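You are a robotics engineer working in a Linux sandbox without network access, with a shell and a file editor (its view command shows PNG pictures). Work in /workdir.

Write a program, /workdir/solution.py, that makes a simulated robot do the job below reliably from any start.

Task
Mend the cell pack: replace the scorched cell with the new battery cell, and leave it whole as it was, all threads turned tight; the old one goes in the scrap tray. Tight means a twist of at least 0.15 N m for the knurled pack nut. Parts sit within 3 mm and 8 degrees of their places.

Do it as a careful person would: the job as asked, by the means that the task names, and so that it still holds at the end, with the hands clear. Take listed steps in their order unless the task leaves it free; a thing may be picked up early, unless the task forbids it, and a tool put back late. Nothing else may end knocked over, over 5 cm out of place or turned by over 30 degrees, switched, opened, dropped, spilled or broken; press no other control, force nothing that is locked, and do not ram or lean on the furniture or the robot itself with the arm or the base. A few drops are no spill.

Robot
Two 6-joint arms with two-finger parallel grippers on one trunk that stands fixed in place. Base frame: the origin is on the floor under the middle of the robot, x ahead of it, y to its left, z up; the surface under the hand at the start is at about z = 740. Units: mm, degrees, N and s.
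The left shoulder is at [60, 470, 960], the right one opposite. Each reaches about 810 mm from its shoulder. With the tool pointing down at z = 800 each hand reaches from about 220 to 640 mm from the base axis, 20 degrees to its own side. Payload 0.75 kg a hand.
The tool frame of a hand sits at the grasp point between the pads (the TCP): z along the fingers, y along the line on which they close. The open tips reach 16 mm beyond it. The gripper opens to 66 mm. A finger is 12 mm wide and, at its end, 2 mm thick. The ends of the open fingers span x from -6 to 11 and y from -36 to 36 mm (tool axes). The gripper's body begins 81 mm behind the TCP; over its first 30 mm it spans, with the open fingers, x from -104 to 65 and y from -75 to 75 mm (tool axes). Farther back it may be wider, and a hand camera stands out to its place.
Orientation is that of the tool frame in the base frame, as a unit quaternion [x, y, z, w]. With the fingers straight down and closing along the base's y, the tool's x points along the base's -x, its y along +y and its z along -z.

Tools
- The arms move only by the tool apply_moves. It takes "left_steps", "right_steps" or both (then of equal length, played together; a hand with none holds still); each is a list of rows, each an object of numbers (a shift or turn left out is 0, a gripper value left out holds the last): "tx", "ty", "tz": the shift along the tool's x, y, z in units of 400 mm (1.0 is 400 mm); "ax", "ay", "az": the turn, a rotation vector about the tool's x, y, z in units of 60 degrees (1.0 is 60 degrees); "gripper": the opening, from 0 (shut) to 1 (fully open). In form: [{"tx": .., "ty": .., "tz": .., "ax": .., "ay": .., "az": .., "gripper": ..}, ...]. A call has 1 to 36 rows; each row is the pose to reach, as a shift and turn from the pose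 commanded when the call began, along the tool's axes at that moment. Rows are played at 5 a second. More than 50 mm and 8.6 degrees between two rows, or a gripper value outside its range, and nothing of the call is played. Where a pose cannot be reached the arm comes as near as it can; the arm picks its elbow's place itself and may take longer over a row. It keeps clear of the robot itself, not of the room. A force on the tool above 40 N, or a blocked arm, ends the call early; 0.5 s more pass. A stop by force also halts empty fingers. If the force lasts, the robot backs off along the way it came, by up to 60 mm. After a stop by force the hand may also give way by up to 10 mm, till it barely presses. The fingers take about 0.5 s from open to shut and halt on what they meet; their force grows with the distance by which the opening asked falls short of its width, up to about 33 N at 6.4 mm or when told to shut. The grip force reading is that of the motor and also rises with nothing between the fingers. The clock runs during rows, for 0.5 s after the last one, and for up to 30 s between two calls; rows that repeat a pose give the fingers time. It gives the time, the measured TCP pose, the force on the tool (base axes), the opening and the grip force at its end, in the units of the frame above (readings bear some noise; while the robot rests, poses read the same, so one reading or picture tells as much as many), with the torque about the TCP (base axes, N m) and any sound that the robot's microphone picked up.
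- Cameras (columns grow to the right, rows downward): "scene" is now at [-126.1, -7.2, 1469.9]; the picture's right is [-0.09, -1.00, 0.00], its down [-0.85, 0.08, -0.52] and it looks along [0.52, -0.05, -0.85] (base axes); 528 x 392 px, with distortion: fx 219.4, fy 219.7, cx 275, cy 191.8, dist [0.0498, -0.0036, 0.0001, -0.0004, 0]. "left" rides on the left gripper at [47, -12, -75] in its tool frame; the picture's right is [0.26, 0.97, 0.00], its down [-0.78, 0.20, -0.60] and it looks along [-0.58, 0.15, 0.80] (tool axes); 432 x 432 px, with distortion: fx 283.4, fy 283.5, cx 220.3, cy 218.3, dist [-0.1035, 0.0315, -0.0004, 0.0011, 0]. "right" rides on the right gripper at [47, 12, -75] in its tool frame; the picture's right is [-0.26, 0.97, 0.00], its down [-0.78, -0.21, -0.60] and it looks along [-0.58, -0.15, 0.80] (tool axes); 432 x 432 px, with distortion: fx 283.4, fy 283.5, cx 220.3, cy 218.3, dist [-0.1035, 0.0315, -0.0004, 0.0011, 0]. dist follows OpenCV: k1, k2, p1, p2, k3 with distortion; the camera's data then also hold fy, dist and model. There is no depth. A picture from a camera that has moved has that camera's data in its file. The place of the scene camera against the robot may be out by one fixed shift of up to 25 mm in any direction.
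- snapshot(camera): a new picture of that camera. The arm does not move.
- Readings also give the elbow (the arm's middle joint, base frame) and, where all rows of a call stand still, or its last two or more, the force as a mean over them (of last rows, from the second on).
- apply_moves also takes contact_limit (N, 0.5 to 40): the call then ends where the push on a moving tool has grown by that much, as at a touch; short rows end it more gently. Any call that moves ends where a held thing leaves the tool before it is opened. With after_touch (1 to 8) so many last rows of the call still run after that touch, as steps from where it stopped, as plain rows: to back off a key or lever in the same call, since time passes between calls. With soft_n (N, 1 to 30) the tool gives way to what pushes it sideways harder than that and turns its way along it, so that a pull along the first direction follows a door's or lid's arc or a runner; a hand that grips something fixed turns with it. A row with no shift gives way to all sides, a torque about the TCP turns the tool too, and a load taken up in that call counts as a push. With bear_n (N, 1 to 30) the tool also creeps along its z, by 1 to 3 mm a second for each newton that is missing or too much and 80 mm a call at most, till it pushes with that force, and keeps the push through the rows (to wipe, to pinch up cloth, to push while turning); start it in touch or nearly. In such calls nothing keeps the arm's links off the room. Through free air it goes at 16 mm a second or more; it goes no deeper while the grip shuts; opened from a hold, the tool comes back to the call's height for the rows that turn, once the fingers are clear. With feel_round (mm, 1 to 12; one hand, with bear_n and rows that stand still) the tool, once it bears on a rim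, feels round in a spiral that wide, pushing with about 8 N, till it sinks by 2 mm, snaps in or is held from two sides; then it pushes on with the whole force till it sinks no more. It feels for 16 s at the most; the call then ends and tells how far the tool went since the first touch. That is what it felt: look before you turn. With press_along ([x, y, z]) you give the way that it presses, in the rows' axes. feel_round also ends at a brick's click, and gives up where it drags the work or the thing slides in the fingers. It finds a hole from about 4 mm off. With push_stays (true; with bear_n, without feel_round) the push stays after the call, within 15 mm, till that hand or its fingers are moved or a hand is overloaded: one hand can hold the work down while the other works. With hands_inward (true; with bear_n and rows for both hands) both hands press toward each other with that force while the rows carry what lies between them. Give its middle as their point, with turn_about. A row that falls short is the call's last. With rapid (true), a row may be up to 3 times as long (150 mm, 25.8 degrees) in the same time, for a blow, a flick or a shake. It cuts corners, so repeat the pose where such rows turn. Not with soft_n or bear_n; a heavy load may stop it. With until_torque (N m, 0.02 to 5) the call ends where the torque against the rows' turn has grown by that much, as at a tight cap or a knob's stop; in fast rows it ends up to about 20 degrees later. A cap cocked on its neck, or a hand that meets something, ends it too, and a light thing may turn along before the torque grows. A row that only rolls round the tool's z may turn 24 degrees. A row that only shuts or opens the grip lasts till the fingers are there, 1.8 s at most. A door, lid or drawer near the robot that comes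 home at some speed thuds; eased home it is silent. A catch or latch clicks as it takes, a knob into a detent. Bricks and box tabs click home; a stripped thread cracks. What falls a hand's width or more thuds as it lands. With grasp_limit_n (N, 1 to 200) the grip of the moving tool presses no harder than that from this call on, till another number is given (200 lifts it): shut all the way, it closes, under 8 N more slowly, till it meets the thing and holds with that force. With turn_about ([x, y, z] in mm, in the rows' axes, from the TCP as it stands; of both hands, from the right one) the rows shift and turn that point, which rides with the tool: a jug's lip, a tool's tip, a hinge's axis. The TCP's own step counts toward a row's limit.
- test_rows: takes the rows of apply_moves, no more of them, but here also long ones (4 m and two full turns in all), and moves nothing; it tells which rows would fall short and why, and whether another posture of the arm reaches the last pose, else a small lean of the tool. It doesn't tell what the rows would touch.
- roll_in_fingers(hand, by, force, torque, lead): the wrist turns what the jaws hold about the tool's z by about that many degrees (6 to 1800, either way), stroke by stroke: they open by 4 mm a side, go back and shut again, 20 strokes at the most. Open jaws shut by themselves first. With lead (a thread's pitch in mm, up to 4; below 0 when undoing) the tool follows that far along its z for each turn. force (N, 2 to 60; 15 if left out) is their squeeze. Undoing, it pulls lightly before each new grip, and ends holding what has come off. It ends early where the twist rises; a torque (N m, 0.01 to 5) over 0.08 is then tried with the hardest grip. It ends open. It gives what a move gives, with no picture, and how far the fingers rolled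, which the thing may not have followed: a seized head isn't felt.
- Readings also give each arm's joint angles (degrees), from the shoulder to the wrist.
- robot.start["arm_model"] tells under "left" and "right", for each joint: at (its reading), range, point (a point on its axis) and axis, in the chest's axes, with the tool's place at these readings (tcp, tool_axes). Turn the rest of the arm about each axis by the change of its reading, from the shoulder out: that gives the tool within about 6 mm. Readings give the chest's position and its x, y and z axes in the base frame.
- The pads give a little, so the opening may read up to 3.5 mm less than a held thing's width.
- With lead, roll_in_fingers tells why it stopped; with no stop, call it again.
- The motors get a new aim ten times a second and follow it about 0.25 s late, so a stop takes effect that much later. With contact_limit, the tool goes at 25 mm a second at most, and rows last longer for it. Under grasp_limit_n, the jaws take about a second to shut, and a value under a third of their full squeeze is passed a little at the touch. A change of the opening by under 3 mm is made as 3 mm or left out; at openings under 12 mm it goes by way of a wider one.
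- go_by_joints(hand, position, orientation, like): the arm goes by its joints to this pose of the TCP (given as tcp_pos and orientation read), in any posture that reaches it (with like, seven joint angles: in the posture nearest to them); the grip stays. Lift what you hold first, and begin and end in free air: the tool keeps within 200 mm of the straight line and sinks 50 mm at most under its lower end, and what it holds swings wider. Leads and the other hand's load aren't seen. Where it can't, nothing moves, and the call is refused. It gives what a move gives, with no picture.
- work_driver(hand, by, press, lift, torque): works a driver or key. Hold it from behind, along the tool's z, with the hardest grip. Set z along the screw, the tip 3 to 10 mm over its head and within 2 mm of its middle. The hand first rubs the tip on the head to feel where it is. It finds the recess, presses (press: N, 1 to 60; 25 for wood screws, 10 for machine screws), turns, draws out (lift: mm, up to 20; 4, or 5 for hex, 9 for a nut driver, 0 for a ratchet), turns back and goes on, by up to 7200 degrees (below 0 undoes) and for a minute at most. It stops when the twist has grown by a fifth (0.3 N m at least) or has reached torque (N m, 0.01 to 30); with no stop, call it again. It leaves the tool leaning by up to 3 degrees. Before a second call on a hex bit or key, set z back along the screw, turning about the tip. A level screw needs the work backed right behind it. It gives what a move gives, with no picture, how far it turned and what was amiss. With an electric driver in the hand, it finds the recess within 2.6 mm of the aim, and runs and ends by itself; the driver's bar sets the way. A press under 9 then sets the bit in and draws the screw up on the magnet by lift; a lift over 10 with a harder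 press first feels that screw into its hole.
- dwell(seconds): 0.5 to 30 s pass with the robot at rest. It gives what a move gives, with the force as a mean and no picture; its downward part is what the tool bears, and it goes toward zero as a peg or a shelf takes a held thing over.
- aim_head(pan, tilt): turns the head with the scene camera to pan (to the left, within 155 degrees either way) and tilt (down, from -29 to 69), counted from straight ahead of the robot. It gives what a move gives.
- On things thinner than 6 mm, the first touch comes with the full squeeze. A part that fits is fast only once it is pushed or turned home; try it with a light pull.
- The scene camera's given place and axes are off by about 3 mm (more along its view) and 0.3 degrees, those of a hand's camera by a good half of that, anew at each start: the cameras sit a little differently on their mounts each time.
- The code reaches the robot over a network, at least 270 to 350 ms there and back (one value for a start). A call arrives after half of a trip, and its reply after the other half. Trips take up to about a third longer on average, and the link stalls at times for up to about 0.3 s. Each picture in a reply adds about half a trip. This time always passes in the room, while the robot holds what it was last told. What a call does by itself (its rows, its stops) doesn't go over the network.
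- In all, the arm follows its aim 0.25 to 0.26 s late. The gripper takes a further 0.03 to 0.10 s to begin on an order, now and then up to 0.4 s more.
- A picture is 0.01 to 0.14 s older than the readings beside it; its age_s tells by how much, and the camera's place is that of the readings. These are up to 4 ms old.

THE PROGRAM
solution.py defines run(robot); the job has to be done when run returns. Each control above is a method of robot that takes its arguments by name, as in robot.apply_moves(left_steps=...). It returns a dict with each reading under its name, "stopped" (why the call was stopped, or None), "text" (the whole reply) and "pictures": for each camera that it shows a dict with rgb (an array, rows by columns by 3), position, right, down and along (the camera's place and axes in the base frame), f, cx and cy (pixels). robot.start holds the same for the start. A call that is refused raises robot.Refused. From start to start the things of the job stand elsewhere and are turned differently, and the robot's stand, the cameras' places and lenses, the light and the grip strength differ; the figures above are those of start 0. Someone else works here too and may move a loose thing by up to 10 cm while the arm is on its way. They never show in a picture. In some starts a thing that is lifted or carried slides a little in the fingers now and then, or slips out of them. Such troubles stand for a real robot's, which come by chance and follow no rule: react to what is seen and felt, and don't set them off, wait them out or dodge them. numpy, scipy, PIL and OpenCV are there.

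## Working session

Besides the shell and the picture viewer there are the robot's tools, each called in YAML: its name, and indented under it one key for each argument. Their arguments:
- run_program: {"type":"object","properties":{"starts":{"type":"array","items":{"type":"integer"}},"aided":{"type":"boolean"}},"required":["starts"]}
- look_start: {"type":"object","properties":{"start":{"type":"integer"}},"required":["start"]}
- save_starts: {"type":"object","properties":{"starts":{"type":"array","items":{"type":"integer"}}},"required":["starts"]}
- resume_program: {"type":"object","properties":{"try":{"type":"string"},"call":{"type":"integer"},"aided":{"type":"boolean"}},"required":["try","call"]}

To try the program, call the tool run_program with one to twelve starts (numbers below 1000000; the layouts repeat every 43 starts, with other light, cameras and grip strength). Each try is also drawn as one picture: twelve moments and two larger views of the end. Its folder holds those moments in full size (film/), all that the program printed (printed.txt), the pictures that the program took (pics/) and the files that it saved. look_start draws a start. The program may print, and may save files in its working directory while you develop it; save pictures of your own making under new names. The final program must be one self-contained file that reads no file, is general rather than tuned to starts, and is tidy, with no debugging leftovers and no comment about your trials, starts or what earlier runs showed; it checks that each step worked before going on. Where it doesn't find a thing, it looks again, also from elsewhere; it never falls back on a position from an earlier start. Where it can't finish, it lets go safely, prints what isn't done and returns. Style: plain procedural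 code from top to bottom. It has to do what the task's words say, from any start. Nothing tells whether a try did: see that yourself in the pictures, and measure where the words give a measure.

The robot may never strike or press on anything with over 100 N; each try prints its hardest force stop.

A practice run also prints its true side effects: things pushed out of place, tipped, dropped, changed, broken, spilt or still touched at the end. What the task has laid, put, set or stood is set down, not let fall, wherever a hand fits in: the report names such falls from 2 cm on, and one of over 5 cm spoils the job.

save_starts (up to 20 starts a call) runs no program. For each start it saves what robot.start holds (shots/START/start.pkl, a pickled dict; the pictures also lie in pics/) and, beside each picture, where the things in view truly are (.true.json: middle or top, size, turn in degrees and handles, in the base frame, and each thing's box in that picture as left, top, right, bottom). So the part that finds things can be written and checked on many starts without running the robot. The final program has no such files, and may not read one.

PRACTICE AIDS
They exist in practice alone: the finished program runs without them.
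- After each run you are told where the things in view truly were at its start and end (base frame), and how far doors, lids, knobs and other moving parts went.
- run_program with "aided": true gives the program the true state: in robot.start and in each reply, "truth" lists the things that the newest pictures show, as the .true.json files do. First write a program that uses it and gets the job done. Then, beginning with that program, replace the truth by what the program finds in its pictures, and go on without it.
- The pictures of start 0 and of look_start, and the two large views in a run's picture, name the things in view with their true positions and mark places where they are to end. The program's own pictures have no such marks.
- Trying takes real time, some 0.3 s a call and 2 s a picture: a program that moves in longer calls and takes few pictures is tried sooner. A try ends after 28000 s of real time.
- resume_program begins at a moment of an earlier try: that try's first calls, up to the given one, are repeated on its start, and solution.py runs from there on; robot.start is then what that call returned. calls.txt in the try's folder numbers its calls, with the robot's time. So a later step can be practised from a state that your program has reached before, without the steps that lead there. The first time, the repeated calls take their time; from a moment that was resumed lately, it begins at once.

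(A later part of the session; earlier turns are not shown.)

```bash
cd /workdir; cat src/g_*.py src/h_*.py
```

```text
# ---------------------------------------------------------------- looking

MOUNTS = {"left": shift(47, -12, -75) @ turn(-31.19, -23.95, 72.46),
          "right": shift(47, 12, -75) @ turn(-25.67, -33.37, 100.85)}


def look(hand):
    """A hand camera's picture, with the camera's true pose and what hides part of the view.

    The picture's data refine the tool's pose, and it shows how a load sits in the fingers.
    """
    arm = ARMS[hand]
    picture = classify(call("snapshot", camera=hand)["pictures"][hand])
    arm["seen"] = camera_pose(picture) @ inv(MOUNTS[hand])
    arm["bias"] = 0.5 * arm["bias"] + 0.5 * (arm["seen"][:3, 3] - reading(hand, "tcp_pos"))
    picture["q"] = angles(hand)
    picture["pose"] = tool(hand) @ arm["mount"]
    picture["hiding"] = [(finger_model(reading(hand, "width")), inv(arm["mount"]))]
    if arm["load"]:
        measure_load(hand, picture)
        picture["hiding"].append((model_of(arm["load"]), inv(arm["mount"]) @ arm["held"]))
    trace_picture(picture)
    return picture


def measure_load(hand, picture):
    """Refit the pose of a held thing, which can slide and pivot between the pads."""
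    arm = ARMS[hand]
    name, pivot = arm["load"], GRIPS[arm["load"]]["height"]
    axes = frame(turn(z=heading(arm["held"][1, :3]) - 90)[:3, :3], [0, 0, pivot])
    for slide, searches in ((1, (10, 6, 4, 3, 3)), (4, (30, 20, 12, 8, 5, 3, 3))):
        pose, share, count = fit(picture, model_of(name), inv(arm["mount"]) @ arm["held"], picture["hiding"],
                                 (2 * slide, 0.4, 1.5 * slide, 0.1, 3 * slide, 0.5), searches, axes)
        trace("load", name, share, count, (arm["mount"] @ pose)[:3, 3], (arm["mount"] @ pose)[:2, 2] * 57.3)
        if share > 0.45 and count > 15:
            arm["held"] = arm["mount"] @ pose
            return


def recognise(picture, name, slack=1):
    """A thing's pose in the camera's frame: where it was, or else wherever and however the picture shows it.

    slack tells how much the camera's own pose is in doubt.
    """
    standing = "open pack" if name == "pack" and "top" not in FITTED else name
    camera, hiding = inv(picture["pose"]), picture["hiding"]
    if name != "pack" and "pack" in PLACES:
        hiding = hiding + [(model_of("pack"), camera @ PLACES["pack"])]

    def best_fit(guess, turns):
        up, lying = abs(guess[2, :3]).round(), 45 < lean_of(guess) < 135
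        doubt = slack if standing in ("pack", "top") or lying else 0.06
        spread = np.r_[np.where(up, 3 * doubt, 30), np.where(up, 20, doubt)]
        solids = scorched_model(BURNT) if name == "old" and lying else model_of(name)
        fits = [fit(picture, solids, camera @ guess @ turn(z=a), hiding, spread, (16, 10, 6, 4, 3, 3),
                    shift(z=GRIPS[name]["height"])) for a in (turns if name in ("pack", "top") else [0])]
        most = max(share * count for _, share, count in fits)
        pose, share, count = next(f for f in fits if f[1] * f[2] >= 0.95 * most)
        trace("fit", standing, share, count, [f[2] for f in fits][:6], (picture["pose"] @ pose)[:3, 3], lean_of(picture["pose"] @ pose))
        level = abs((picture["pose"] @ pose)[2, 3] - guess[2, 3]) < 10 * slack + 15 * lying
        return pose if share > 0.5 + 0.15 * (name in ("top", "nut")) and count > 20 and level else None

    pose = best_fit(PLACES[name], (0, 60)) if name in PLACES else None
    guesses = (spot @ FALLEN.get(kind, bearing(name, PLACES.get(name, np.eye(4))))
               for kind in [standing] + [kind for kind in FALLEN if kind.endswith(name)]
               for spot in spots(picture, kind, ground_seen(picture), (240, 240)) if plausible(kind, spot))
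    while pose is None and (guess := next(guesses, None)) is not None:
        pose = best_fit(guess, sorted(range(-160, 181, 20), key=abs))
    return pose


def meet_level(picture, pixels, z):
    """Where the rays through pixels meet a level."""
    place, ways = picture["pose"][:3, 3], rays(picture, pixels) @ picture["pose"][:3, :3].T
    return place + ways * (place[2] - z) / np.maximum(-ways[:, 2:], 0.3)


def ground_seen(picture):
    return meet_level(picture, [[picture["cx"], picture["cy"]]], TABLE_Z)[0, :2]


def plausible(kind, pose):
    """Whether a thing can be there: not on the leaflet, whose pictures look like it, nor inside the pack."""
    if kind != "leaflet" and "leaflet" in PLACES:
        x, y, _ = carry(inv(PLACES["leaflet"]), pose[:3, 3])
        if abs(x) < 240 and y > 0:
            return False
    on_pack = "pack" in PLACES and norm(pose[:2, 3] - PLACES["pack"][:2, 3]) < 35
    return kind in ("pack", "open pack", "leaflet") or on_pack == (kind == "perched nut")


def bearing(name, pose):
    """A thing's turn about the vertical; a round thing has none."""
    return turn(z=heading(pose[:3, 0]) * (name in ("pack", "top")))


def shows_boss(picture, pose):
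    """Whether the nut's face has the step of its boss, which belongs underneath."""
    points = np.array([ring(r, NUT_H, 24) for r in np.arange(5, 10.6, 0.5)])
    light = sample(cv2.GaussianBlur(picture["image"], (0, 0), 0.7), project(picture, carry(pose, points))).mean(2)
    dip = np.percentile(1 - light.min(0) / light.max(0), 80)
    trace("boss", dip)
    return dip > 0.3


def sight(hand, name, picture=None):
    """Look at a thing and note where it is; tell whether it was seen."""
    picture = picture or look(hand)
    seen = recognise(picture, name)
    if seen is None:
        return False
    pose, height = picture["pose"] @ seen, GRIPS[name]["height"]
    if lean_of(pose) < 45:
        pose = shift(*carry(pose, [0, 0, height]) - [0, 0, height]) @ bearing(name, pose)
        if name == "nut" and name in STATE["fallen"] and shows_boss(picture, seen):
            pose = pose @ shift(z=NUT_H) @ turn(x=180)
    PLACES[name] = pose
    return True


def ground_is(picture, material, place, radius):
    """How much of the ground about a place looks like a material, as far as it is in view."""
    seen = carry(inv(picture["pose"]), place + np.vstack([ring(r * radius, 0, 12) for r in (0.3, 0.65, 1)]))
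    pixels = project(picture, seen)
    shown = (cast(picture["hiding"], unit(seen))[1] == BACK) & (abs(pixels - picture["cx"]) < picture["cx"]).all(1)
    return sample(picture["like"], pixels[None])[0, shown, material].mean() if shown.sum() > 3 else 1.0


def viewpoint(hand, point, distance, spin=0.0, least=0.0):
    """A free pose that shows a point between the open fingers, leaning outward as the reach demands."""
    radial = outward(hand, point)
    poses = [upright(point[:2], point[2], radial, lean) @ turn(z=-spin - more) @ shift(15, 0, -distance)
             for lean in np.arange(least, 56, 5) for more in (0, -30, 30, -60, 60, -90, 90)]
    points, boxes = obstacles(), hand_boxes(FULL_OPEN)
    return next((p for p in poses if reaches(hand, p) and room([p], boxes, points) > 15), None)


def survey():
    """Look over the table with the scene camera, and note what is new or has been moved."""
    picture = STATE["scene"] = classify(call("snapshot", camera="scene")["pictures"]["scene"])
    picture.update(pose=shift(*STATE["scene shift"]) @ camera_pose(picture), hiding=[])
    trace_picture(picture)
    wanted = {"leaflet": "leaflet" not in PLACES, "tray": True, "pack": "top" in FITTED, "new": "new" not in FITTED}
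    for name in filter(wanted.get, wanted):
        found = [pose for pose in spots(picture, name) if plausible(name, pose)]
        stayed = name != "tray" and name in PLACES and any(norm(p[:2, 3] - PLACES[name][:2, 3]) < 15 for p in found)
        if found and not stayed:
            PLACES[name] = found[0]


def strays():
    """The places where the scene camera saw something small on the mat that is not accounted for."""
    picture = STATE["scene"]
    _, _, sizes, middles = cv2.connectedComponentsWithStats((picture["like"][..., MAT] < 0.7).astype(np.uint8))
    places = meet_level(picture, middles, TABLE_Z + 20)[(sizes[:, 4] > 5) & (sizes[:, 4] < 900)]
    return [p for p in places if all(norm(p[:2] - known[:2, 3]) > 35 for known in PLACES.values())]


def view(hand, point, distance):
    """Take a hand to where its camera shows a point; tell whether there is such a place."""
    pose = viewpoint(hand, point, distance)
    if pose is not None:
        make_way(hand)
        travel(hand, pose, FULL_OPEN)
    return pose is not None


def locate(name):
    """Look for a missing thing with the hand cameras: at what the scene camera saw, then all over the mat."""
    if name in PLACES:
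        return
    last = np.r_[STATE["missed at"], TABLE_Z + 20]
    mat = [p for p in grid([240, 400, 550], range(-375, 376, 150), last[2:]) if ground_is(STATE["scene"], MAT, p, 60) > 0.3]
    for places in (strays(), [last] + mat):
        for place in sorted(places, key=lambda p: norm(p - last)):
            if view(nearest_hands(place)[0], place, 170) and sight(nearest_hands(place)[0], name):
                return
    raise Setback(f"{TITLES[name]} is not to be seen")


# ---------------------------------------------------------------- calibration

def calibrate_mount(hand, picture):
    """Find where the camera sits on the hand from the outline of the open fingers."""
    lines = [(FINGER_ROOT[0], FINGER_TIP[0], np.linspace(0.05, 0.96, 25)),
             (FINGER_TIP[0], FINGER_TIP[1], np.linspace(0.15, 0.85, 10)),
             (FINGER_TIP[2], FINGER_ROOT[2], np.linspace(0.04, 0.7, 20))]
    points = np.array([a + (b - a) * t for a, b, steps in lines for t in steps]) + [0, reading(hand, "width") / 2, 0]
    ways = np.array([unit(b - a) for a, b, steps in lines for _ in steps])
    points, ways = np.vstack([points, points * [1, -1, 1]]), np.vstack([ways, ways * [-1, 1, -1]])

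    def pixels_at(offset, where):
        return project(picture, carry(inv(shift(*offset) @ MOUNTS[hand]), where))

    offset = np.zeros(3)
    for reach in (25, 16, 10, 6, 3):
        pixels = pixels_at(offset, points)
        way = unit(pixels_at(offset, points + 0.1 * ways) - pixels)
        normals = np.c_[way[:, 1], -way[:, 0]]
        away, clear = find_edges(picture, pixels, normals, np.full(len(way), BLACK), np.full(len(way), BACK), reach)
        found = pixels + away[:, None] * normals
        result = least_squares(lambda x: np.r_[((pixels_at(x, points) - found) * normals).sum(1) * clear, x / 2],
                               offset, loss="cauchy", f_scale=reach / 4)
        offset = result.x
    share = np.mean((clear > 0.5) & (abs(result.fun[:-3]) < 1))
    trace("mount", hand, offset, share)
    if share > 0.6:
        ARMS[hand]["mount"] = shift(*offset) @ MOUNTS[hand]
    return share > 0.6


def solve_offsets(hand, views):
    """Find the joints' offsets that make views of the standing pack agree.

    views holds pairs of joint readings and the pack's pose in the camera's frame.
    Gives the pack's pose, or None where the views disagree.
    """
    arm = ARMS[hand]
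    first = forward(hand, views[0][0] + arm["offsets"])[0] @ arm["mount"] @ views[0][1]

    def pack_at(x):
        return shift(*first[:2, 3] + x[9:11], TABLE_Z) @ turn(z=heading(first[:3, 0]) + x[11])

    def misses(x):
        mount = shift(*x[6:9]) @ arm["mount"]
        errors = [pose_error(forward(hand, q + x[:6])[0] @ mount @ seen @ shift(z=80), pack_at(x) @ shift(z=80))
                  for q, seen in views]
        return np.r_[np.ravel(errors) / 0.2, x / [0.4, 0.5, 0.5, 3, 3, 2, 0.3, 0.3, 0.3, 50, 50, 20]]

    result = least_squares(misses, np.r_[arm["offsets"], np.zeros(6)])
    worst = 0.2 * abs(result.fun[:-12]).max()
    trace("calibrate", hand, result.x, worst)
    if worst > 1.2:
        return None
    arm["offsets"], arm["mount"] = result.x[:6], shift(*result.x[6:9]) @ arm["mount"]
    return pack_at(result.x)


def calibrate_arm(hand):
    """Look at the pack from several sides to learn how the arm's readings err."""
    arm, views = ARMS[hand], []
    for distance, spin, least in ((130, 0, 5), (65, -60, 0), (60, 60, 0), (60, 0, 35), (60, 0, 0)):
        pose = viewpoint(hand, carry(PLACES["pack"], [0, 0, 81]), distance, spin, least)
        if pose is None:
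            continue
        travel(hand, pose, FULL_OPEN)
        picture = look(hand)
        if not views:
            calibrate_mount(hand, picture)
        seen = recognise(picture, "pack", 5)
        if seen is None:
            del PLACES["pack"]
            raise Setback("the pack is not where it was")
        views.append((picture["q"], seen))
        pack = solve_offsets(hand, views[1:] or views)
        require(pack is not None, "the views of the pack disagree")
        PLACES["pack"] = pack
    require(len(views) > 2, f"the {hand} hand can't get a view of the pack")
    arm["pack"] = PLACES["pack"][:2, 3]
    go_home(hand)


def join_frames(scene_pack):
    """Turn both arms' frames about their shoulders, and shift the scene camera's, to agree on the pack."""
    ways = [np.radians(1) * np.array([[0, -1], [1, 0]]) @ (ARMS[h]["pack"] - shoulder(h)[:2]) for h in HANDS]
    gap = ARMS["right"]["pack"] - ARMS["left"]["pack"]
    trace("join", gap)
    if norm(gap) < 30:
        matrix = np.c_[ways[0], -ways[1]]
        turns = np.linalg.solve(matrix.T @ matrix + 2 * np.eye(2), matrix.T @ gap)
        for hand, angle in zip(HANDS, turns):
            ARMS[hand]["offsets"][0] += angle * np.sign(ARMS[hand]["model"]["axis"][0][2])
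        PLACES["pack"] = frame(PLACES["pack"][:3, :3], [*ARMS["left"]["pack"] + ways[0] * turns[0], TABLE_Z])
    error = PLACES["pack"][:2, 3] - scene_pack[:2, 3]
    if norm(error) < 35:
        STATE["scene shift"] = error
        PLACES.update({name: shift(*error) @ pose for name, pose in PLACES.items() if name != "pack"})


# ---------------------------------------------------------------- picking and placing

def grasp_on(name, pose, facing, tilt=0.0):
    x, y, z = carry(pose, [0, 0, GRIPS[name]["height"]])
    return upright((x, y), max(z, TABLE_Z + 10.5) + abs(tilt) / 20, facing, tilt) @ shift(-GRIPS[name]["aside"], 0, -TIP / 2)


def roomiest(hand, poses, boxes, points):
    """Of the poses that the hand can get to, the one with the most room and the least turn of the wrist."""
    best, most = None, -np.inf
    for pose in poses:
        if lowest(pose, boxes)[1:7].min() > 2 and reaches(hand, pose):
            free = room([pose, pose @ shift(z=-25)], boxes, points)
            worth = min(free, 30) - abs(wrap(facing_of(pose) - outward(hand, pose[:3, 3]))) / 40
            worth -= abs(wrap(facing_of(pose) - facing_of(ARMS[hand]["aim"]))) / 30
            if free > 6 and worth > most:
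                best, most = pose, worth
    return best


def placing(hand, name, held, places):
    """The tool's pose to put a held thing at the first of some places that allows it.

    The thing goes on its foot, or on its side where the hand can't lean that far.
    """
    boxes, points = hand_boxes(GRIPS[name]["opening"], name, held), obstacles(name)
    tilt, rest = heading([-held[2, 2], -held[0, 2]]), np.eye(4)
    if not -48 < tilt < GRIPS[name]["lean"]:
        short = tilt - np.clip(tilt - np.sign(tilt) * (70 if name == "top" else 90), -40, GRIPS[name]["lean"])
        rest = turn(*held[1, :3] * short)
        rest = shift(*-carry(rest, OUTLINES[name]).mean(0)[:2], -carry(rest, OUTLINES[name])[:, 2].min()) @ rest
    for place in places:
        turns = [0] if name == "pack" else range(0, 360, 20)
        pose = roomiest(hand, [place @ turn(z=a) @ rest @ inv(held) for a in turns], boxes, points)
        if pose is not None:
            return pose
    return None


def free_places(hands, near):
    """Bare places on the mat that some hands reach from above, the nearest first."""
    places = grid(range(240, 600, 20), range(-420, 421, 20), [TABLE_Z])
    for hand in hands:
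        places = places[abs(norm(places[:, :2] - shoulder(hand)[:2], axis=1) - 430) < 135]
    taken = obstacles(*[arm["load"] for arm in ARMS.values()])
    gaps = np.minimum(cKDTree(taken[:, :2]).query(places[:, :2])[0],
                      cKDTree(STATE["reserved"][:, :2]).query(places[:, :2])[0] - 20)
    order = np.argsort(norm(places[:, :2] - near[:2], axis=1) + 8 * np.maximum(70 - gaps, 0))
    bare = (p for p in places[order[gaps[order] > 40]] if ground_is(STATE["scene"], MAT, p, 45) > 0.8)
    return [shift(*p) for p in islice(bare, 25)]


def plan_grasp(name, hands, suits, tilts, avoid=DECK):
    """A hand and a grasp on a loose thing that suit what is to follow, at the first tilt that has one."""
    pose, flats = PLACES[name], name in ("pack", "top")
    facings = heading(pose[:3, 0]) + np.arange(30, 390, 60 if flats else 15)
    if 45 < lean_of(pose) < 135:
        facings = heading(pose[:3, 2]) + np.array([0, 180])
    boxes = hand_boxes(GRIPS[name]["opening"])
    points = np.vstack([avoid, obstacles(name, "pack" if pose[2, 3] > TABLE_Z + TOP_Z else name)])
    for tilt in tilts:
        for hand in hands:
            grasps = [grasp_on(name, pose, facing, tilt) for facing in facings]
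            for _ in range(len(grasps) if len(grasps) <= 6 else 1):
                grasp = roomiest(hand, grasps, boxes, points)
                if grasp is not None and suits(hand, inv(grasp) @ pose):
                    return hand, grasp
                grasps = [g for g in grasps if g is not grasp]
    return None, None


def must_see(hand, name):
    """Note where a thing stands, looking again from higher up if it is not in view; give the picture."""
    for rise in (0, 90):
        if rise:
            move(hand, within_reach(hand, shift(z=rise) @ tool(hand)))
        picture = look(hand)
        if sight(hand, name, picture):
            return picture
    STATE["missed at"] = PLACES.pop(name)[:2, 3]
    raise Setback(f"{TITLES[name]} is not where it was")


def take(hand, name, pose, grasp, lift):
    """Close the fingers on a thing that has just been seen, and lift it."""
    arm = ARMS[hand]
    settle(hand, grasp @ shift(z=-26), 1.5)
    require(approach(hand, grasp) < 4, f"the fingers met something beside {TITLES[name]}")
    width = grip(hand, 0)
    require(abs(width + 1.5 - GRIPS[name]["width"]) < 3, f"the fingers missed {TITLES[name]}")
    held = inv(tool(hand)) @ pose
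    pinched = carry(held, [0, 0, GRIPS[name]["height"]])
    arm["load"], arm["held"] = name, shift(y=-pinched[1]) @ held
    trace("TAKE", hand, name, width, pinched)
    require(back_off(hand, lift, max(TIP, held[2, 3])), f"{TITLES[name]} doesn't lift")
    FITTED.discard(name)
    PLACES.pop(name, None)


def fetch(name, hands, suits, tilts=(0, 15, 30, 45)):
    """Pick up a loose thing, following it if it has been moved; give the hand that has it."""
    for _ in range(4):
        locate(name)
        hand, grasp = plan_grasp(name, hands, suits, tilts)
        require(hand, f"no hand can get at {TITLES[name]}")
        planned = PLACES[name]
        make_way(hand)
        travel(hand, grasp @ shift(z=-50), GRIPS[name]["opening"])
        must_see(hand, name)
        error = pose_error(PLACES[name], planned)
        if norm(error) < 10:
            tilt = heading([-grasp[2, 2], -grasp[2, 0]])
            take(hand, name, PLACES[name], grasp_on(name, PLACES[name], facing_of(grasp) + error[5], tilt), 6)
            return hand
    raise Setback(f"{TITLES[name]} doesn't stay in place")


def let_go(hand):
    grip(hand, GRIPS[ARMS[hand]["load"]]["opening"])
    back_off(hand, 24)
    move(hand, within_reach(hand, tool(hand) @ shift(z=-22)))


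def set_down(hand, places, ground=MAT):
    """Stand the load at one of some places, and open the fingers once the ground bears it."""
    arm = ARMS[hand]
    name = arm["load"]
    goal = placing(hand, name, arm["held"], places)
    require(goal is not None, f"there is no place for {TITLES[name]}")
    place = goal @ arm["held"]
    travel(hand, shift(z=22 if ground == MAT else 55) @ goal)
    picture = look(hand)
    if name != "pack" and ground_is(picture, ground, place[:3, 3], GRIPS[name]["width"] / 2 + 12) < 0.6:
        STATE["reserved"] = np.vstack([STATE["reserved"], place[:3, 3]])
        raise Setback(f"the place for {TITLES[name]} has changed")
    goal = place @ inv(arm["held"])
    settle(hand, shift(z=18) @ goal, 5, 8)
    require(lower(hand, goal[2, 3]) < 8, f"{TITLES[name]} met something on its way down")
    trace("DOWN", hand, name, pose_error(tool(hand) @ arm["held"], place))
    PLACES[name] = shift(*place[:3, 3]) @ bearing(name, place)
    let_go(hand)


def park(hand):
    """Stand the load on the mat nearby, and see that it stays."""
    name = ARMS[hand]["load"]
    set_down(hand, free_places([hand], tool(hand)[:3, 3]))
    must_see(hand, name)


def bring(name, places, ground=MAT):
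    """Move a loose thing to one of some places; give the hand that did it."""
    hand = fetch(name, nearest_hands(places[0][:3, 3]), lambda hand, held: placing(hand, name, held, places) is not None)
    set_down(hand, places, ground)
    return hand


def stage(name, hand):
    """Move a loose thing to where a hand can take it from above."""
    places = free_places(HANDS, PLACES[name][:3, 3])[:8] + free_places([hand], PLACES[name][:3, 3])
    require(places, "the mat has no free place")
    must_see(bring(name, sorted(places, key=lambda p: norm(p[:3, 3] - PLACES[name][:3, 3]))), name)




# ---------------------------------------------------------------- fallen things

def white_end(picture, cell):
    """Whether the upper end of a cell shows the white ring of a sound cell's plus pole."""
    pixels = project(picture, carry(inv(picture["pose"]) @ cell, ring(5.5, CELL_H - 1.5, 12)))
    trace("white", sample(picture["like"], pixels[None])[0].mean(0)[[WHITE, GREY]])
    return sample(picture["like"], pixels[None])[..., WHITE].mean() > 0.3


def find_plus_end():
    """Look at an end of the lying new cell to tell which way round it lies."""
    swap, boxes = shift(z=CELL_H) @ turn(x=180), hand_boxes(FULL_OPEN)
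    for hand in nearest_hands(PLACES["new"][:3, 3]):
        poses = [upright(carry(cell, [0, 0, CELL_H])[:2] - back * toward(facing), TABLE_Z + back + 20, facing)
                 for cell in (PLACES["new"], PLACES["new"] @ swap) for back in (50, 110)
                 for facing in heading(cell[:3, 2]) + np.array([150, 180, 210])]
        pose = roomiest(hand, poses, boxes, obstacles())
        if pose is not None:
            make_way(hand)
            travel(hand, pose, FULL_OPEN)
            picture = must_see(hand, "new")
            near = min(PLACES["new"], PLACES["new"] @ swap, key=lambda cell: cell[:3, 2] @ picture["pose"][:3, 2])
            PLACES["new"] = near if white_end(picture, near) else near @ swap
            return
    raise Setback("the ends of the new cell can't be seen")


def stand_up(name):
    """Bring a thing that has fallen back onto its foot on the mat, by a quarter turn at a time."""
    for _ in range(5):
        locate(name)
        hands = nearest_hands(PLACES[name][:3, 3])
        require(view(hands[0], carry(PLACES[name], OUTLINES[name]).mean(0), 100), f"{TITLES[name]} is out of reach")
        must_see(hands[0], name)
        lean, height = lean_of(PLACES[name]), PLACES[name][2, 3] - TABLE_Z
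        trace("FALLEN", name, lean, PLACES[name][:3, 3])
        if lean < 45 and height < 20:
            STATE["fallen"].discard(name)
            return
        if name == "new":
            find_plus_end()
        places = {hand: free_places([hand], PLACES[name][:3, 3]) for hand in HANDS}

        def rights(hand, held):
            pose = placing(hand, name, held, places[hand])
            return pose is not None and lean_of(pose @ held) < max(5, lean - (100 if name == "top" else 75))

        tilts = (0, 45, -30, -40, 50, -20)
        if plan_grasp(name, hands, rights, tilts)[0]:
            hand = fetch(name, hands, rights, tilts)
        else:
            hand = fetch(name, hands, lambda *_: True)
        set_down(hand, places[hand])
    raise Setback(f"{TITLES[name]} doesn't stand up")
```

```bash
cd /workdir; sed -n 1,330p src/i_*.py
```

```text
# ---------------------------------------------------------------- holding the pack

def above_pack(pack, limit=REACH - 8):
    """The hands that can work on the pack from straight above, the nearer first."""
    xy = pack[:2, 3]
    return sorted((hand for hand in HANDS if reaches(hand, upright(xy, TABLE_Z + 130, outward(hand, xy)), limit=limit)),
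                  key=lambda hand: norm(xy - shoulder(hand)[:2]))


def side_grasp(pack, way, back=0.0, up=0.0, tilt=78.0):
    """The holding hand, pointing along a heading, on two flats of the top or on its way there."""
    middle = carry(pack, [0, 0, GRIPS["pack"]["height"]])
    return upright(middle[:2] - (5 + back) * toward(way), middle[2] + up, way, tilt) @ shift(-3, 0, -TIP)


def stroke_range(hand, pack, way):
    """The widest run of facings through which a hand can turn the nut while the other holds the pack."""
    boxes, points = hand_boxes(GRIPS["nut"]["opening"]), obstacles("pack", "nut", "old", "new")
    best, run = [0], []
    for facing in outward(hand, pack[:3, 3]) + np.arange(-160, 161, 10):
        free = abs(wrap(facing - way)) < 125 and room([grasp_on("nut", pack @ shift(z=NUT_Z), facing)], boxes, points) > 15
        run = run + [facing] if free else []
        best = max(best, run, key=len)
    half = min((best[-1] - best[0]) / 2, 80)
    return np.mean(best) - half, np.mean(best) + half


def plan_hold(pack, limit, least=0):
    """The best way for one hand to hold the pack from the side while the other turns the nut."""
    plans, boxes = [], hand_boxes(FULL_OPEN)
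    for worker in above_pack(pack, limit):
        holder = other_than(worker)
        for way in heading(pack[:3, 0]) + np.arange(30, 390, 60):
            poses = [side_grasp(pack, way), side_grasp(pack, way, 25, 14), side_grasp(pack, way, 50, 70)]
            if not all(reaches(holder, pose, True) for pose in poses):
                continue
            wrists = np.array([posture(holder, pose)[3:5] for pose in poses])
            free = room(poses, boxes, obstacles("pack", "nut", "old", "new"))
            if abs(wrists[:, 1]).max() > 100 or free < least:
                continue
            first, last = stroke_range(worker, pack, way)
            in_way = [name for name in ("new", "old", "nut") if name in PLACES
                      and room(poses, boxes, carry(PLACES[name], OUTLINES[name])) < 18]
            cost = (2 * max(0, 15 - free) + 8 * len(in_way) + (160 - last + first) / 5
                    + max(0, norm(pack[:2, 3] - shoulder(worker)[:2]) - 520) / 12)
            if last - first >= 60:
                plans.append(dict(cost=cost, worker=worker, holder=holder, way=way, stroke=(first, last),
                                  in_way=in_way, pack=pack))
    return min(plans, key=lambda plan: plan["cost"], default=None)


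def arrange_pack():
    """Where the hands can't both get at the whole pack, shift it a little."""
    pack, options = PLACES["pack"], []
    for radius, angle in ((0, 0), (0, 12), (18, 0), (18, 12), (32, 0), (32, 18), (70, 0), (110, 30)):
        for offset in np.unique(ring(radius, 0), axis=0):
            for spin in {angle, -angle}:
                place = shift(*offset) @ pack @ turn(z=spin)
                gap = norm(obstacles("pack")[:, :2] - place[:2, 3], axis=1).min()
                plan = plan_hold(place, REACH - 8 - 4 * (radius > 0)) if gap > 50 or radius == 0 else None
                if plan:
                    options.append((plan["cost"] + 6 * (radius + angle > 0) + radius / 6 + angle / 6, place, radius + angle))
        if options and min(option[0] for option in options) < 18 + radius:
            break
    require(options, "the hands can't both get at the pack")
    _, place, change = min(options, key=lambda option: option[0])
    trace("ARRANGE", pose_error(place, pack))
    if change:
        STATE.setdefault("pack's place", pack)
        must_see(bring("pack", [place]), "pack")


def put_pack_back():
    """Undo a large shift of the pack."""
    locate("pack")
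    place = STATE.get("pack's place", PLACES["pack"])
    error = pose_error(place, PLACES["pack"])
    if norm(error[:2]) > 42 or abs(error[5]) > 24:
        must_see(bring("pack", [place]), "pack")


def prepare_hold():
    """Plan the hold, and clear loose things out of the holding hand's way."""
    locate("pack")
    if {"nut", "old"} <= FITTED:
        arrange_pack()
    plan = plan_hold(PLACES["pack"], REACH - 8) or plan_hold(PLACES["pack"], REACH + 2, -8)
    require(plan, "the hands can't both get at the pack")
    trace("PLAN", plan["cost"], plan["worker"], plan["way"], *plan["stroke"], plan["in_way"])
    STATE["reserved"] = hand_points(side_grasp(PLACES["pack"], plan["way"]))
    for name in plan["in_way"]:
        stage(name, plan["worker"])
    return plan


def hold_pack(plan):
    """Take the top by two flats from the side, and press the pack lightly onto the mat."""
    hand, planned = plan["holder"], plan["pack"]
    for each in HANDS:
        go_home(each)
    grip(hand, FULL_OPEN)
    swing(hand, side_grasp(planned, plan["way"], 50, 70))
    STATE["holder"] = hand
    move(hand, side_grasp(planned, plan["way"], 50, 30, 62))
    require(sight(hand, "pack") and norm(pose_error(PLACES["pack"], planned)) < 15, "the pack is not where it was")
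    trace("SIDE", pose_error(PLACES["pack"], planned), joints(hand))
    settle(hand, side_grasp(PLACES["pack"], plan["way"], 25, 14), 2, 4)
    settle(hand, side_grasp(PLACES["pack"], plan["way"]), 1, 2)
    require(abs(grip(hand, 0) + 1.5 - GRIPS["pack"]["width"]) < 3, "the holding hand missed the pack's top")
    for _ in range(8):
        play(hand, [shift(z=-3) @ ARMS[hand]["aim"]])
        trace("press", lack(hand, side_grasp(PLACES["pack"], plan["way"])), reading(hand, "wrist_force"))
        if pushing(hand) > TOUCH - 1:
            break


def release_pack():
    hand = STATE["holder"]
    if hand:
        go_home(other_than(hand))
        grip(hand, FULL_OPEN)
        back_off(hand, 20)
        move(hand, shift(*-25 * toward(facing_of(tool(hand))), TABLE_Z + 155 - tool(hand)[2, 3]) @ tool(hand))
        swing(hand, home(hand))
        STATE["holder"] = None


# ---------------------------------------------------------------- the nut

PITCH = 0.8
THREAD = 6.0        # turns from where the nut meets the top to the rod's tip
TIGHT = 0.15
WRIST_FRICTION = 0.04


def regrip_nut(hand, facing):
    """Open, roll the wrist back, and take the nut again on the rod's axis."""
    grip(hand, GRIPS["nut"]["opening"])
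    roll(hand, wrap(facing_of(tool(hand)) - facing), 23)
    picture = look(hand)
    seen, share, _ = fit(picture, model_of("pack"), inv(picture["pose"]) @ PLACES["pack"], picture["hiding"],
                         (5, 5, 3, 1, 1, 3), (10, 6, 4, 3, 3), shift(z=NUT_Z))
    require(share > 0.45, "the pack has shifted in the holding hand")
    PLACES["pack"] = picture["pose"] @ seen
    trace("regrip", share, PLACES["pack"][:3, 3], lean_of(PLACES["pack"]), heading(PLACES["pack"][:3, 0]))
    rise = np.clip(PITCH * STATE["turns"], -0.5, 4.5)
    settle(hand, grasp_on("nut", PLACES["pack"] @ shift(z=NUT_Z + rise - 1), facing), 0.8, 1.5)
    require(abs(grip(hand, 0) + 1.2 - GRIPS["nut"]["width"]) < 2.5, "the fingers missed the nut")


def nut_lifts(hand):
    """Pull lightly on the nut; tell whether it came away, and ease off again if it didn't."""
    aim = ARMS[hand]["aim"]

    def height():
        return tool(hand)[2, 3] - tool(STATE["holder"])[2, 3]

    start = height()
    withdraw(hand, 7)
    for _ in range(10):
        trace("pull", height() - start, reading(hand, "wrist_force"), tool(STATE["holder"])[2, 3])
        if height() - start > 5:
            return True
        if pushing(hand) < -TOUCH - 1:
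            break
        play(hand, [shift(z=3.5) @ ARMS[hand]["aim"]])
    play(hand, [aim, aim])
    return False


def twist(hand):
    """The torque with which the hand tightens, less the friction of its wrist."""
    return reading(hand, "moment")[2] - WRIST_FRICTION


def reach_for_nut(hand, facing):
    travel(hand, grasp_on("nut", PLACES["pack"] @ shift(z=NUT_Z + 45), facing), GRIPS["nut"]["opening"])
    must_see(hand, "pack")
    settle(hand, grasp_on("nut", PLACES["pack"] @ shift(z=NUT_Z + 24), facing), 1.5)
    approach(hand, grasp_on("nut", PLACES["pack"] @ shift(z=NUT_Z + 1), facing), 1.5)


def unscrew(hand, first, last):
    """Undo the nut stroke by stroke until it lifts off, and stand it on the mat."""
    while STATE["turns"] < 16:
        regrip_nut(hand, first)
        roll(hand, first - last)
        trace("UNDO", STATE["turns"], twist(hand), pushing(hand), reading(hand, "width"))
        held = inv(tool(hand)) @ PLACES["pack"] @ shift(z=ROD_Z - 1.5)
        STATE["turns"] += (last - first) / 360
        if STATE["turns"] > THREAD - 2 and nut_lifts(hand):
            ARMS[hand].update(load="nut", held=shift(y=-held[1, 3]) @ held)
            FITTED.discard("nut")
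            back_off(hand, 8)
            move(hand, within_reach(hand, shift(z=20) @ tool(hand)))
            park(hand)
            return
    raise Setback("the nut doesn't come off")


def take_off_nut():
    if "nut" in FITTED:
        plan = prepare_hold()
        hold_pack(plan)
        reach_for_nut(plan["worker"], plan["stroke"][0])
        unscrew(plan["worker"], *plan["stroke"])
        release_pack()


def strain(hand, target):
    """Turn on in short steps, by no more than the pads may slip; tell whether the nut bore a twist."""
    for _ in range(8):
        play(hand, [ARMS[hand]["aim"] @ turn(z=5)] * 4)
        trace("strain", twist(hand), twist(STATE["holder"]), reading(hand, "width"))
        if twist(hand) >= target:
            return True
    return False


def screw_down(hand, first, last):
    """Run the nut down stroke by stroke, and tighten it twice over; give the twist that it bore last."""
    margins, goes, stiff = [1.5, 1.8, 1.7, 1.5, 1.3, 1.2, 1.1], 0, False
    while STATE["turns"] > -THREAD and goes < len(margins):
        regrip_nut(hand, last)
        if not stiff:
            stiff = roll(hand, last - first, 12, until_torque=TIGHT)["stopped"] or twist(hand) > 1.3 * TIGHT
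        elif STATE["turns"] > 2:
            stiff = strain(hand, 1.5 * TIGHT)
            if stiff:
                unscrew(hand, first, last)
                raise Setback("the nut jammed on its way down")
        elif strain(hand, margins[goes] * TIGHT) and goes:
            return twist(hand)
        else:
            goes += 1
        STATE["turns"] -= abs(wrap(last - facing_of(tool(hand)))) / 360
        trace("SCREW", STATE["turns"], goes, twist(hand), twist(STATE["holder"]), pushing(hand), reading(hand, "width"))
    raise Setback("the nut is not tight")


def put_on_nut():
    plan = prepare_hold()
    hand, (first, last) = plan["worker"], plan["stroke"]
    if "nut" not in FITTED:
        have_ready("nut", [hand], hand_points(side_grasp(plan["pack"], plan["way"]), FULL_OPEN + 12))
    hold_pack(plan)
    if "nut" in FITTED:
        reach_for_nut(hand, last)
    else:
        fetch("nut", [hand], lambda *_: True, [0])
        start_nut(hand, last, last - first)
    print(f"the nut bears a twist of {screw_down(hand, first, last):.2f} N m")
    clear_hands()


def start_nut(hand, facing, span):
    """Set the nut on the rod's tip and turn it until the thread holds it."""
    for miss in MISSES:
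        seat = aim_at_pack(hand, shift(z=ROD_Z), facing, shift(0, 0, -38))
        goal = seat @ shift(*miss)
        settle(hand, shift(z=16) @ goal, 1.5, depth=ARMS[hand]["held"][2, 3])
        approach(hand, shift(z=3) @ goal, 0.6, ARMS[hand]["held"][2, 3])
        left = lower(hand, goal[2, 3])
        roll(hand, span, 12, until_torque=0.17)
        trace("START", left, lack(hand, goal), pushing(hand), twist(hand))
        if not nut_lifts(hand):
            FITTED.add("nut")
            STATE["turns"] = THREAD - span / 360
            return
    raise Setback("the nut doesn't catch the thread")


# ---------------------------------------------------------------- the top and the cells

MISSES = [(0, 0), (0, 0), (1.8, 0), (-1.8, 0), (0, 1.8), (0, -1.8), (3.5, 0), (-3.5, 0)]   # aims, try by try


def seated(pack, seat, held, facing=None):
    """The tool's pose with a held part in its seat; a round part may be turned to suit a facing."""
    pose = pack @ seat @ inv(held)
    return pose if facing is None else pack @ seat @ turn(z=facing - facing_of(pose)) @ inv(held)


def aim_at_pack(hand, seat, facing, standoff):
    """Look at the pack and the load from a standoff; give the tool's pose with the load in its seat."""
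    for _ in range(3):
        planned = PLACES["pack"]
        travel(hand, seated(planned, seat, ARMS[hand]["held"], facing) @ standoff)
        must_see(hand, "pack")
        require(abs(pose_error(PLACES["pack"], planned)[5]) < 25, "the pack has been turned")
        goal = seated(PLACES["pack"], seat, ARMS[hand]["held"], facing)
        require(reaches(hand, goal), "the pack is out of the hand's reach")
        require(lean_of(goal) > 170, f"{TITLES[ARMS[hand]['load']]} has pivoted in the fingers")
        if norm(pose_error(PLACES["pack"], planned)) < 8:
            return goal
    raise Setback("the pack doesn't stay in place")


def insert(hand, seat, facing, entry):
    """Lower the load into its seat, whose mouth is entry above it; where it sticks, lift it and aim again."""
    arm = ARMS[hand]
    name = arm["load"]
    for miss in MISSES:
        goal = aim_at_pack(hand, seat, facing, shift(z=-entry - 18)) @ shift(*miss)
        depth = arm["held"][2, 3]
        settle(hand, shift(z=entry + 15) @ goal, 1.5, 4, depth)
        approach(hand, shift(z=entry + 2.5) @ goal, 0.8, depth)
        left = lower(hand, goal[2, 3])
        trace("INSERT", name, miss, left, lack(hand, goal, depth))
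        if left < 3.5:
            FITTED.add(name)
            let_go(hand)
            return
        back_off(hand, entry + 4 - left, depth)
    raise Setback(f"{TITLES[name]} doesn't go into its place")


def have_ready(name, hands, avoid=DECK):
    """See to it that one of some hands can take a loose thing from straight above."""
    locate(name)
    if lean_of(PLACES[name]) > 45:
        stand_up(name)
    if not plan_grasp(name, hands, lambda *_: True, [0], avoid)[0]:
        stage(name, hands[0])


def cell_facing(hand):
    """The facing from which the fingers fit beside the scorched cell's place, with its cup in view."""
    radial = outward(hand, PLACES["pack"][:3, 3])
    return radial + np.clip(wrap(heading(PLACES["pack"][:3, 0]) + 180 - radial), -160, 160)
```

```bash
cd /workdir; sed -n 331,600p src/i_*.py; cat x.py; cat solution.py
```

```text
def working_hands():
    locate("pack")
    hands = above_pack(PLACES["pack"]) or above_pack(PLACES["pack"], REACH + 4)
    require(hands, "no hand reaches the pack from above")
    return hands


def take_off_top():
    if "top" not in FITTED:
        return
    hand = working_hands()[0]
    facings = heading(PLACES["pack"][:3, 0]) + np.arange(30, 390, 60)
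    planned = PLACES["pack"]
    grasp = roomiest(hand, [grasp_on("pack", planned, f) for f in facings], hand_boxes(FULL_OPEN), obstacles("pack"))
    require(grasp is not None, "no hand can get at the pack's top")
    make_way(hand)
    travel(hand, grasp @ shift(z=-55), FULL_OPEN)
    must_see(hand, "pack")
    require(norm(pose_error(PLACES["pack"], planned)) < 15, "the pack is not where it was")
    STATE["top's heading"] = heading(PLACES["pack"][:3, 0])
    take(hand, "top", PLACES["pack"] @ shift(z=TOP_Z), PLACES["pack"] @ inv(planned) @ grasp, ROD_Z - TOP_Z)
    move(hand, within_reach(hand, shift(z=20) @ tool(hand)))
    park(hand)


def tray_places():
    """Places on the tray's floor, out of the holding hand's way and the middle first."""
    points = sorted(grid(range(-40, 41, 20), [-24, 0, 24], [4]), key=norm)
    places = [PLACES["tray"] @ shift(*point) for point in points]
    return [p for p in places if norm(STATE["reserved"] - carry(p, [0, 0, CELL_H]), axis=1).min() > 50]


def inspect_pack(hand):
    """Look at the pack from above and note which parts are in it.

    The frame of the open pack is turned so that its first cup is the one without a sound cell.
    """
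    require(view(hand, carry(PLACES["pack"], [0, 0, TOP_Z]), 75), "no hand can get a view of the pack")
    picture = look(hand)
    if "top" in STATE["fallen"] and ground_is(picture, GREEN, carry(PLACES["pack"], [0, 0, TOP_Z + 15]), 22) > 0.3:
        FITTED.add("top")
    if not sight(hand, "pack", picture):
        picture = must_see(hand, "pack")
    pack = PLACES["pack"]
    if "top" in FITTED:
        seen = {"nut": ground_is(picture, GREY, carry(pack, [0, 0, ROD_Z + 10]), 10) > 0.6}
        trace("nut seen", ground_is(picture, GREY, carry(pack, [0, 0, ROD_Z + 10]), 10))
    else:
        sound = [white_end(picture, pack @ shift(*cup, FLOOR_Z)) for cup in CUPS]
        require(sum(sound) >= 2, "the pack lacks a sound cell")
        pack = PLACES["pack"] = pack @ turn(z=120 * np.argmin(sound))
        dark = ground_is(picture, GREY, carry(pack, [*CUPS[0], FLOOR_Z + CELL_H - 1.5]), 7)
        trace("old seen", dark)
        seen = {"new": all(sound), "old": dark > 0.75 and not all(sound)}
    for name, there in seen.items():
        if there:
            FITTED.add(name)
            PLACES.pop(name, None)
        elif name in FITTED:
            FITTED.discard(name)
            STATE["fallen"].add(name)
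    STATE["fallen"] -= FITTED


def take_out_old():
    if "old" not in FITTED:
        return
    hand = min(working_hands(), key=lambda hand: norm(PLACES["tray"][:3, 3] - shoulder(hand)))
    inspect_pack(hand)
    require("old" in FITTED, "the scorched cell is not in the pack")
    planned, seat = PLACES["pack"], shift(*CUPS[0], FLOOR_Z)
    travel(hand, grasp_on("old", planned @ seat, cell_facing(hand)) @ shift(z=-58), GRIPS["old"]["opening"])
    must_see(hand, "pack")
    require(norm(pose_error(PLACES["pack"], planned)) < 15, "the pack is not where it was")
    cell = PLACES["pack"] @ seat
    take(hand, "old", cell, grasp_on("old", cell, cell_facing(hand)), RIM_Z - FLOOR_Z + 10)
    move(hand, within_reach(hand, tool(hand) @ shift(45, 0, -15)), step=15)
    if placing(hand, "old", ARMS[hand]["held"], tray_places()) is None:
        park(hand)
    else:
        set_down(hand, tray_places(), RED)
        check_scrapped(hand)


def check_scrapped(hand):
    """See that the scorched cell stands in the tray, or else that it has not toppled out of it."""
    if not sight(hand, "old"):
        del PLACES["old"]
        go_home(hand)
        survey()
        require(not strays(), "the scorched cell has fallen out of the tray")
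    else:
        inside = abs(carry(inv(PLACES["tray"]), PLACES["old"][:3, 3])[:2]) < [70, 55]
        require(inside.all(), "the scorched cell stands beside the tray")
    STATE["scrapped"] = True


def put_in_new():
    if "new" in FITTED:
        return
    hands, seat = working_hands(), shift(*CUPS[0], FLOOR_Z)
    have_ready("new", hands)
    hand = fetch("new", hands, lambda *_: True, [0])
    aim_at_pack(hand, seat, cell_facing(hand), shift(45, 0, -45))
    insert(hand, seat, cell_facing(hand), RIM_Z - FLOOR_Z)
    inspect_pack(hand)
    require("new" in FITTED, "the pack doesn't show three plus ends")


def top_gap(hand):
    """How far the top sits above its seat, at its highest corner."""
    picture = look(hand)
    seen = recognise(picture, "pack")
    require(seen is not None, "the pack's top is not to be made out")
    pose = picture["pose"] @ seen
    trace("GAP", pose[2, 3] - TABLE_Z, lean_of(pose))
    return pose[2, 3] - TABLE_Z + 30 * np.radians(lean_of(pose))


def put_on_top():
    hands = working_hands()
    if "top" not in FITTED:
        seat = shift(z=TOP_Z) @ turn(z=120 * round((STATE["top's heading"] - heading(PLACES["pack"][:3, 0])) / 120))
        have_ready("top", hands)
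        boxes, points = hand_boxes(FULL_OPEN), obstacles("pack", "top")
        hands = [fetch("top", hands, lambda hand, held: roomiest(
            hand, [seated(PLACES["pack"], seat, held)], boxes, points) is not None, [0])]
        aim_at_pack(hands[0], seat, None, shift(-35, 0, -52))
        insert(hands[0], seat, None, ROD_Z - TOP_Z)
    else:
        inspect_pack(hands[0])
    if top_gap(hands[0]) > 4:
        take_off_top()
        raise Setback("the top didn't sit down on the cells")


def scrap_old():
    if not STATE["scrapped"]:
        STATE["reserved"] = DECK
        check_scrapped(bring("old", tray_places(), RED))


# ---------------------------------------------------------------- the job

def get_bearings():
    for hand in HANDS:
        go_home(hand)
    survey()
    for pan in (0, 35, -35):
        if not {"pack", "tray"} <= set(PLACES):
            call("aim_head", pan=pan, tilt=58)
            survey()
    require({"pack", "tray"} <= set(PLACES), "the pack or the tray is not to be seen")
    scene_pack = PLACES["pack"]
    for hand in HANDS:
        calibrate_arm(hand)
    join_frames(scene_pack)
    survey()


def clear_hands():
    """Set down what is held, let go of the pack, and bring both hands home."""
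    for hand in HANDS:
        if hand != STATE["holder"] and norm(lack(hand, home(hand))) > 40:
            if ARMS[hand]["load"] in FITTED or not ARMS[hand]["load"]:
                grip(hand, max(reading(hand, "width") + 12, 33))
            back_off(hand, 25)
            if ARMS[hand]["load"]:
                park(hand)
            go_home(hand)
    release_pack()


def begin(robot):
    start = robot.start
    for store in (STATE, PLACES, FITTED):
        store.clear()
    FITTED.update(("old", "top", "nut"))
    STATE.update({"robot": robot, "reply": start, "chest": shift(*start["chest position"]), "holder": None,
                  "scene shift": np.zeros(2), "reserved": DECK, "scrapped": False, "turns": 0,
                  "fallen": set(), "missed at": np.array([350.0, 0.0])})
    for hand in HANDS:
        ARMS[hand] = dict(model=start["arm_model"][hand], offsets=np.zeros(6), mount=MOUNTS[hand],
                          bias=np.zeros(3), seen=None, load=None, held=None)
        ARMS[hand]["aim"] = read_pose(hand)
        calibrate_mount(hand, classify(start["pictures"][hand]))


STEPS = [(get_bearings, "find the things"), (take_off_nut, "take the nut off"), (take_off_top, "take the top off"),
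         (take_out_old, "take the scorched cell out"), (put_in_new, "put the new cell in"),
         (put_on_top, "put the top back"), (put_on_nut, "screw the nut tight"),
         (scrap_old, "put the scorched cell in the scrap tray"), (put_pack_back, "put the pack back"),
         (clear_hands, "bring the hands clear")]


def take_stock():
    """After a setback, look over the table and into the pack, and pick up what has fallen."""
    survey()
    inspect_pack(working_hands()[0])
    for name in sorted(STATE["fallen"]):
        stand_up(name)


def persist(step, tries=7):
    """Do a step; after a setback, empty the hands, take stock and begin it again."""
    for attempt in range(tries):
        try:
            if attempt:
                clear_hands()
            if attempt and step not in (get_bearings, clear_hands):
                take_stock()
            step()
            return True
        except (Setback, STATE["robot"].Refused) as trouble:
            print(trouble)
            trace("SETBACK", trouble)
    return False


def run(robot):
    begin(robot)
    for done, (step, _) in enumerate(STEPS):
        trace_step(done)
        if not persist(step):
            persist(clear_hands, 2)
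            print("not done:", "; ".join(words for _, words in STEPS[done:]))
            return
    print("the pack is mended")
exec(open('dev.py').read())
restore(None,'runs/039_start3/s4.pkl'); STATE['fallen']={'nut'}
def use(f):
    p=load(f); PLACES.clear(); PLACES.update(p['meta']['places']); FITTED.clear(); FITTED.update(p['meta']['fitted']); ARMS.update(p['meta']['arms'])
    h=[h for h in HANDS if ARMS[h]['seen'] is not None][0]
    p['hiding']=p['hiding'][:1]; return p,h
for k,n in ((348,'old'),(351,'old'),(355,'old'),(380,'new'),(383,'new'),(387,'new'),(413,'nut'),(348,'nut'),(303,'nut'),(413,'top')):
    p,h=use(f'runs/040_start3/p{k:04d}.pic'); PLACES.pop(n,None); t=time.time()
    ok=sight(h,n,p); print('==',k,n,ok,ok and carry(PLACES[n],OUTLINES[n]).mean(0),ok and lean_of(PLACES[n]),round(time.time()-t,1))
for f in ('039_start5/p0218','039_start18/p0262','039_start11/p0275','034_start25/p0568','039_start11/p0495'):
    p,h=use(f'runs/{f}.pic'); sight(h,'nut',p)
import sys; sys.path.insert(0,'/workdir'); exec(open('/workdir/dev.py').read())
TN={'nut':'knurled pack nut','old':'scorched cell','new':'battery cell','top':'cell pack top'}
def run(robot):
    restore(robot,'/workdir/runs/039_start3/s4.pkl')
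    for name,xy,up,tilt,face in (('nut',(470,300),50,75,-30),('old',(380,260),25,30,-60),('new',(290,200),25,30,-10),('top',(470,70),100,0,-40)):
      try:
        hand=fetch(name,['left'],lambda *_:True)
        goal=upright(xy,TABLE_Z+GRIPS[name]['height']+8+up,face,tilt)
        if name=='nut':
            move(hand,shift(z=80)@tool(hand)); goal=upright((520,190),goal[2,3],-40,62)
            travel(hand,shift(z=20)@goal)
        travel(hand,goal)
        look(hand)
        grip(hand,66); call('dwell',seconds=2)
        move(hand,shift(z=40)@tool(hand))
        go_home(hand); survey()
        t=sorted(truth(TN[name]),key=lambda t:t[0][2]); trace('T',name,t)
        for spin in (0,80,-80):
            v=viewpoint(hand,np.array(t[0][0]),110,spin)
            if v is not None: travel(hand,v,66); look(hand)
      except Setback as e: trace('SETBACK',e); grip('left',66); go_home('left')
```

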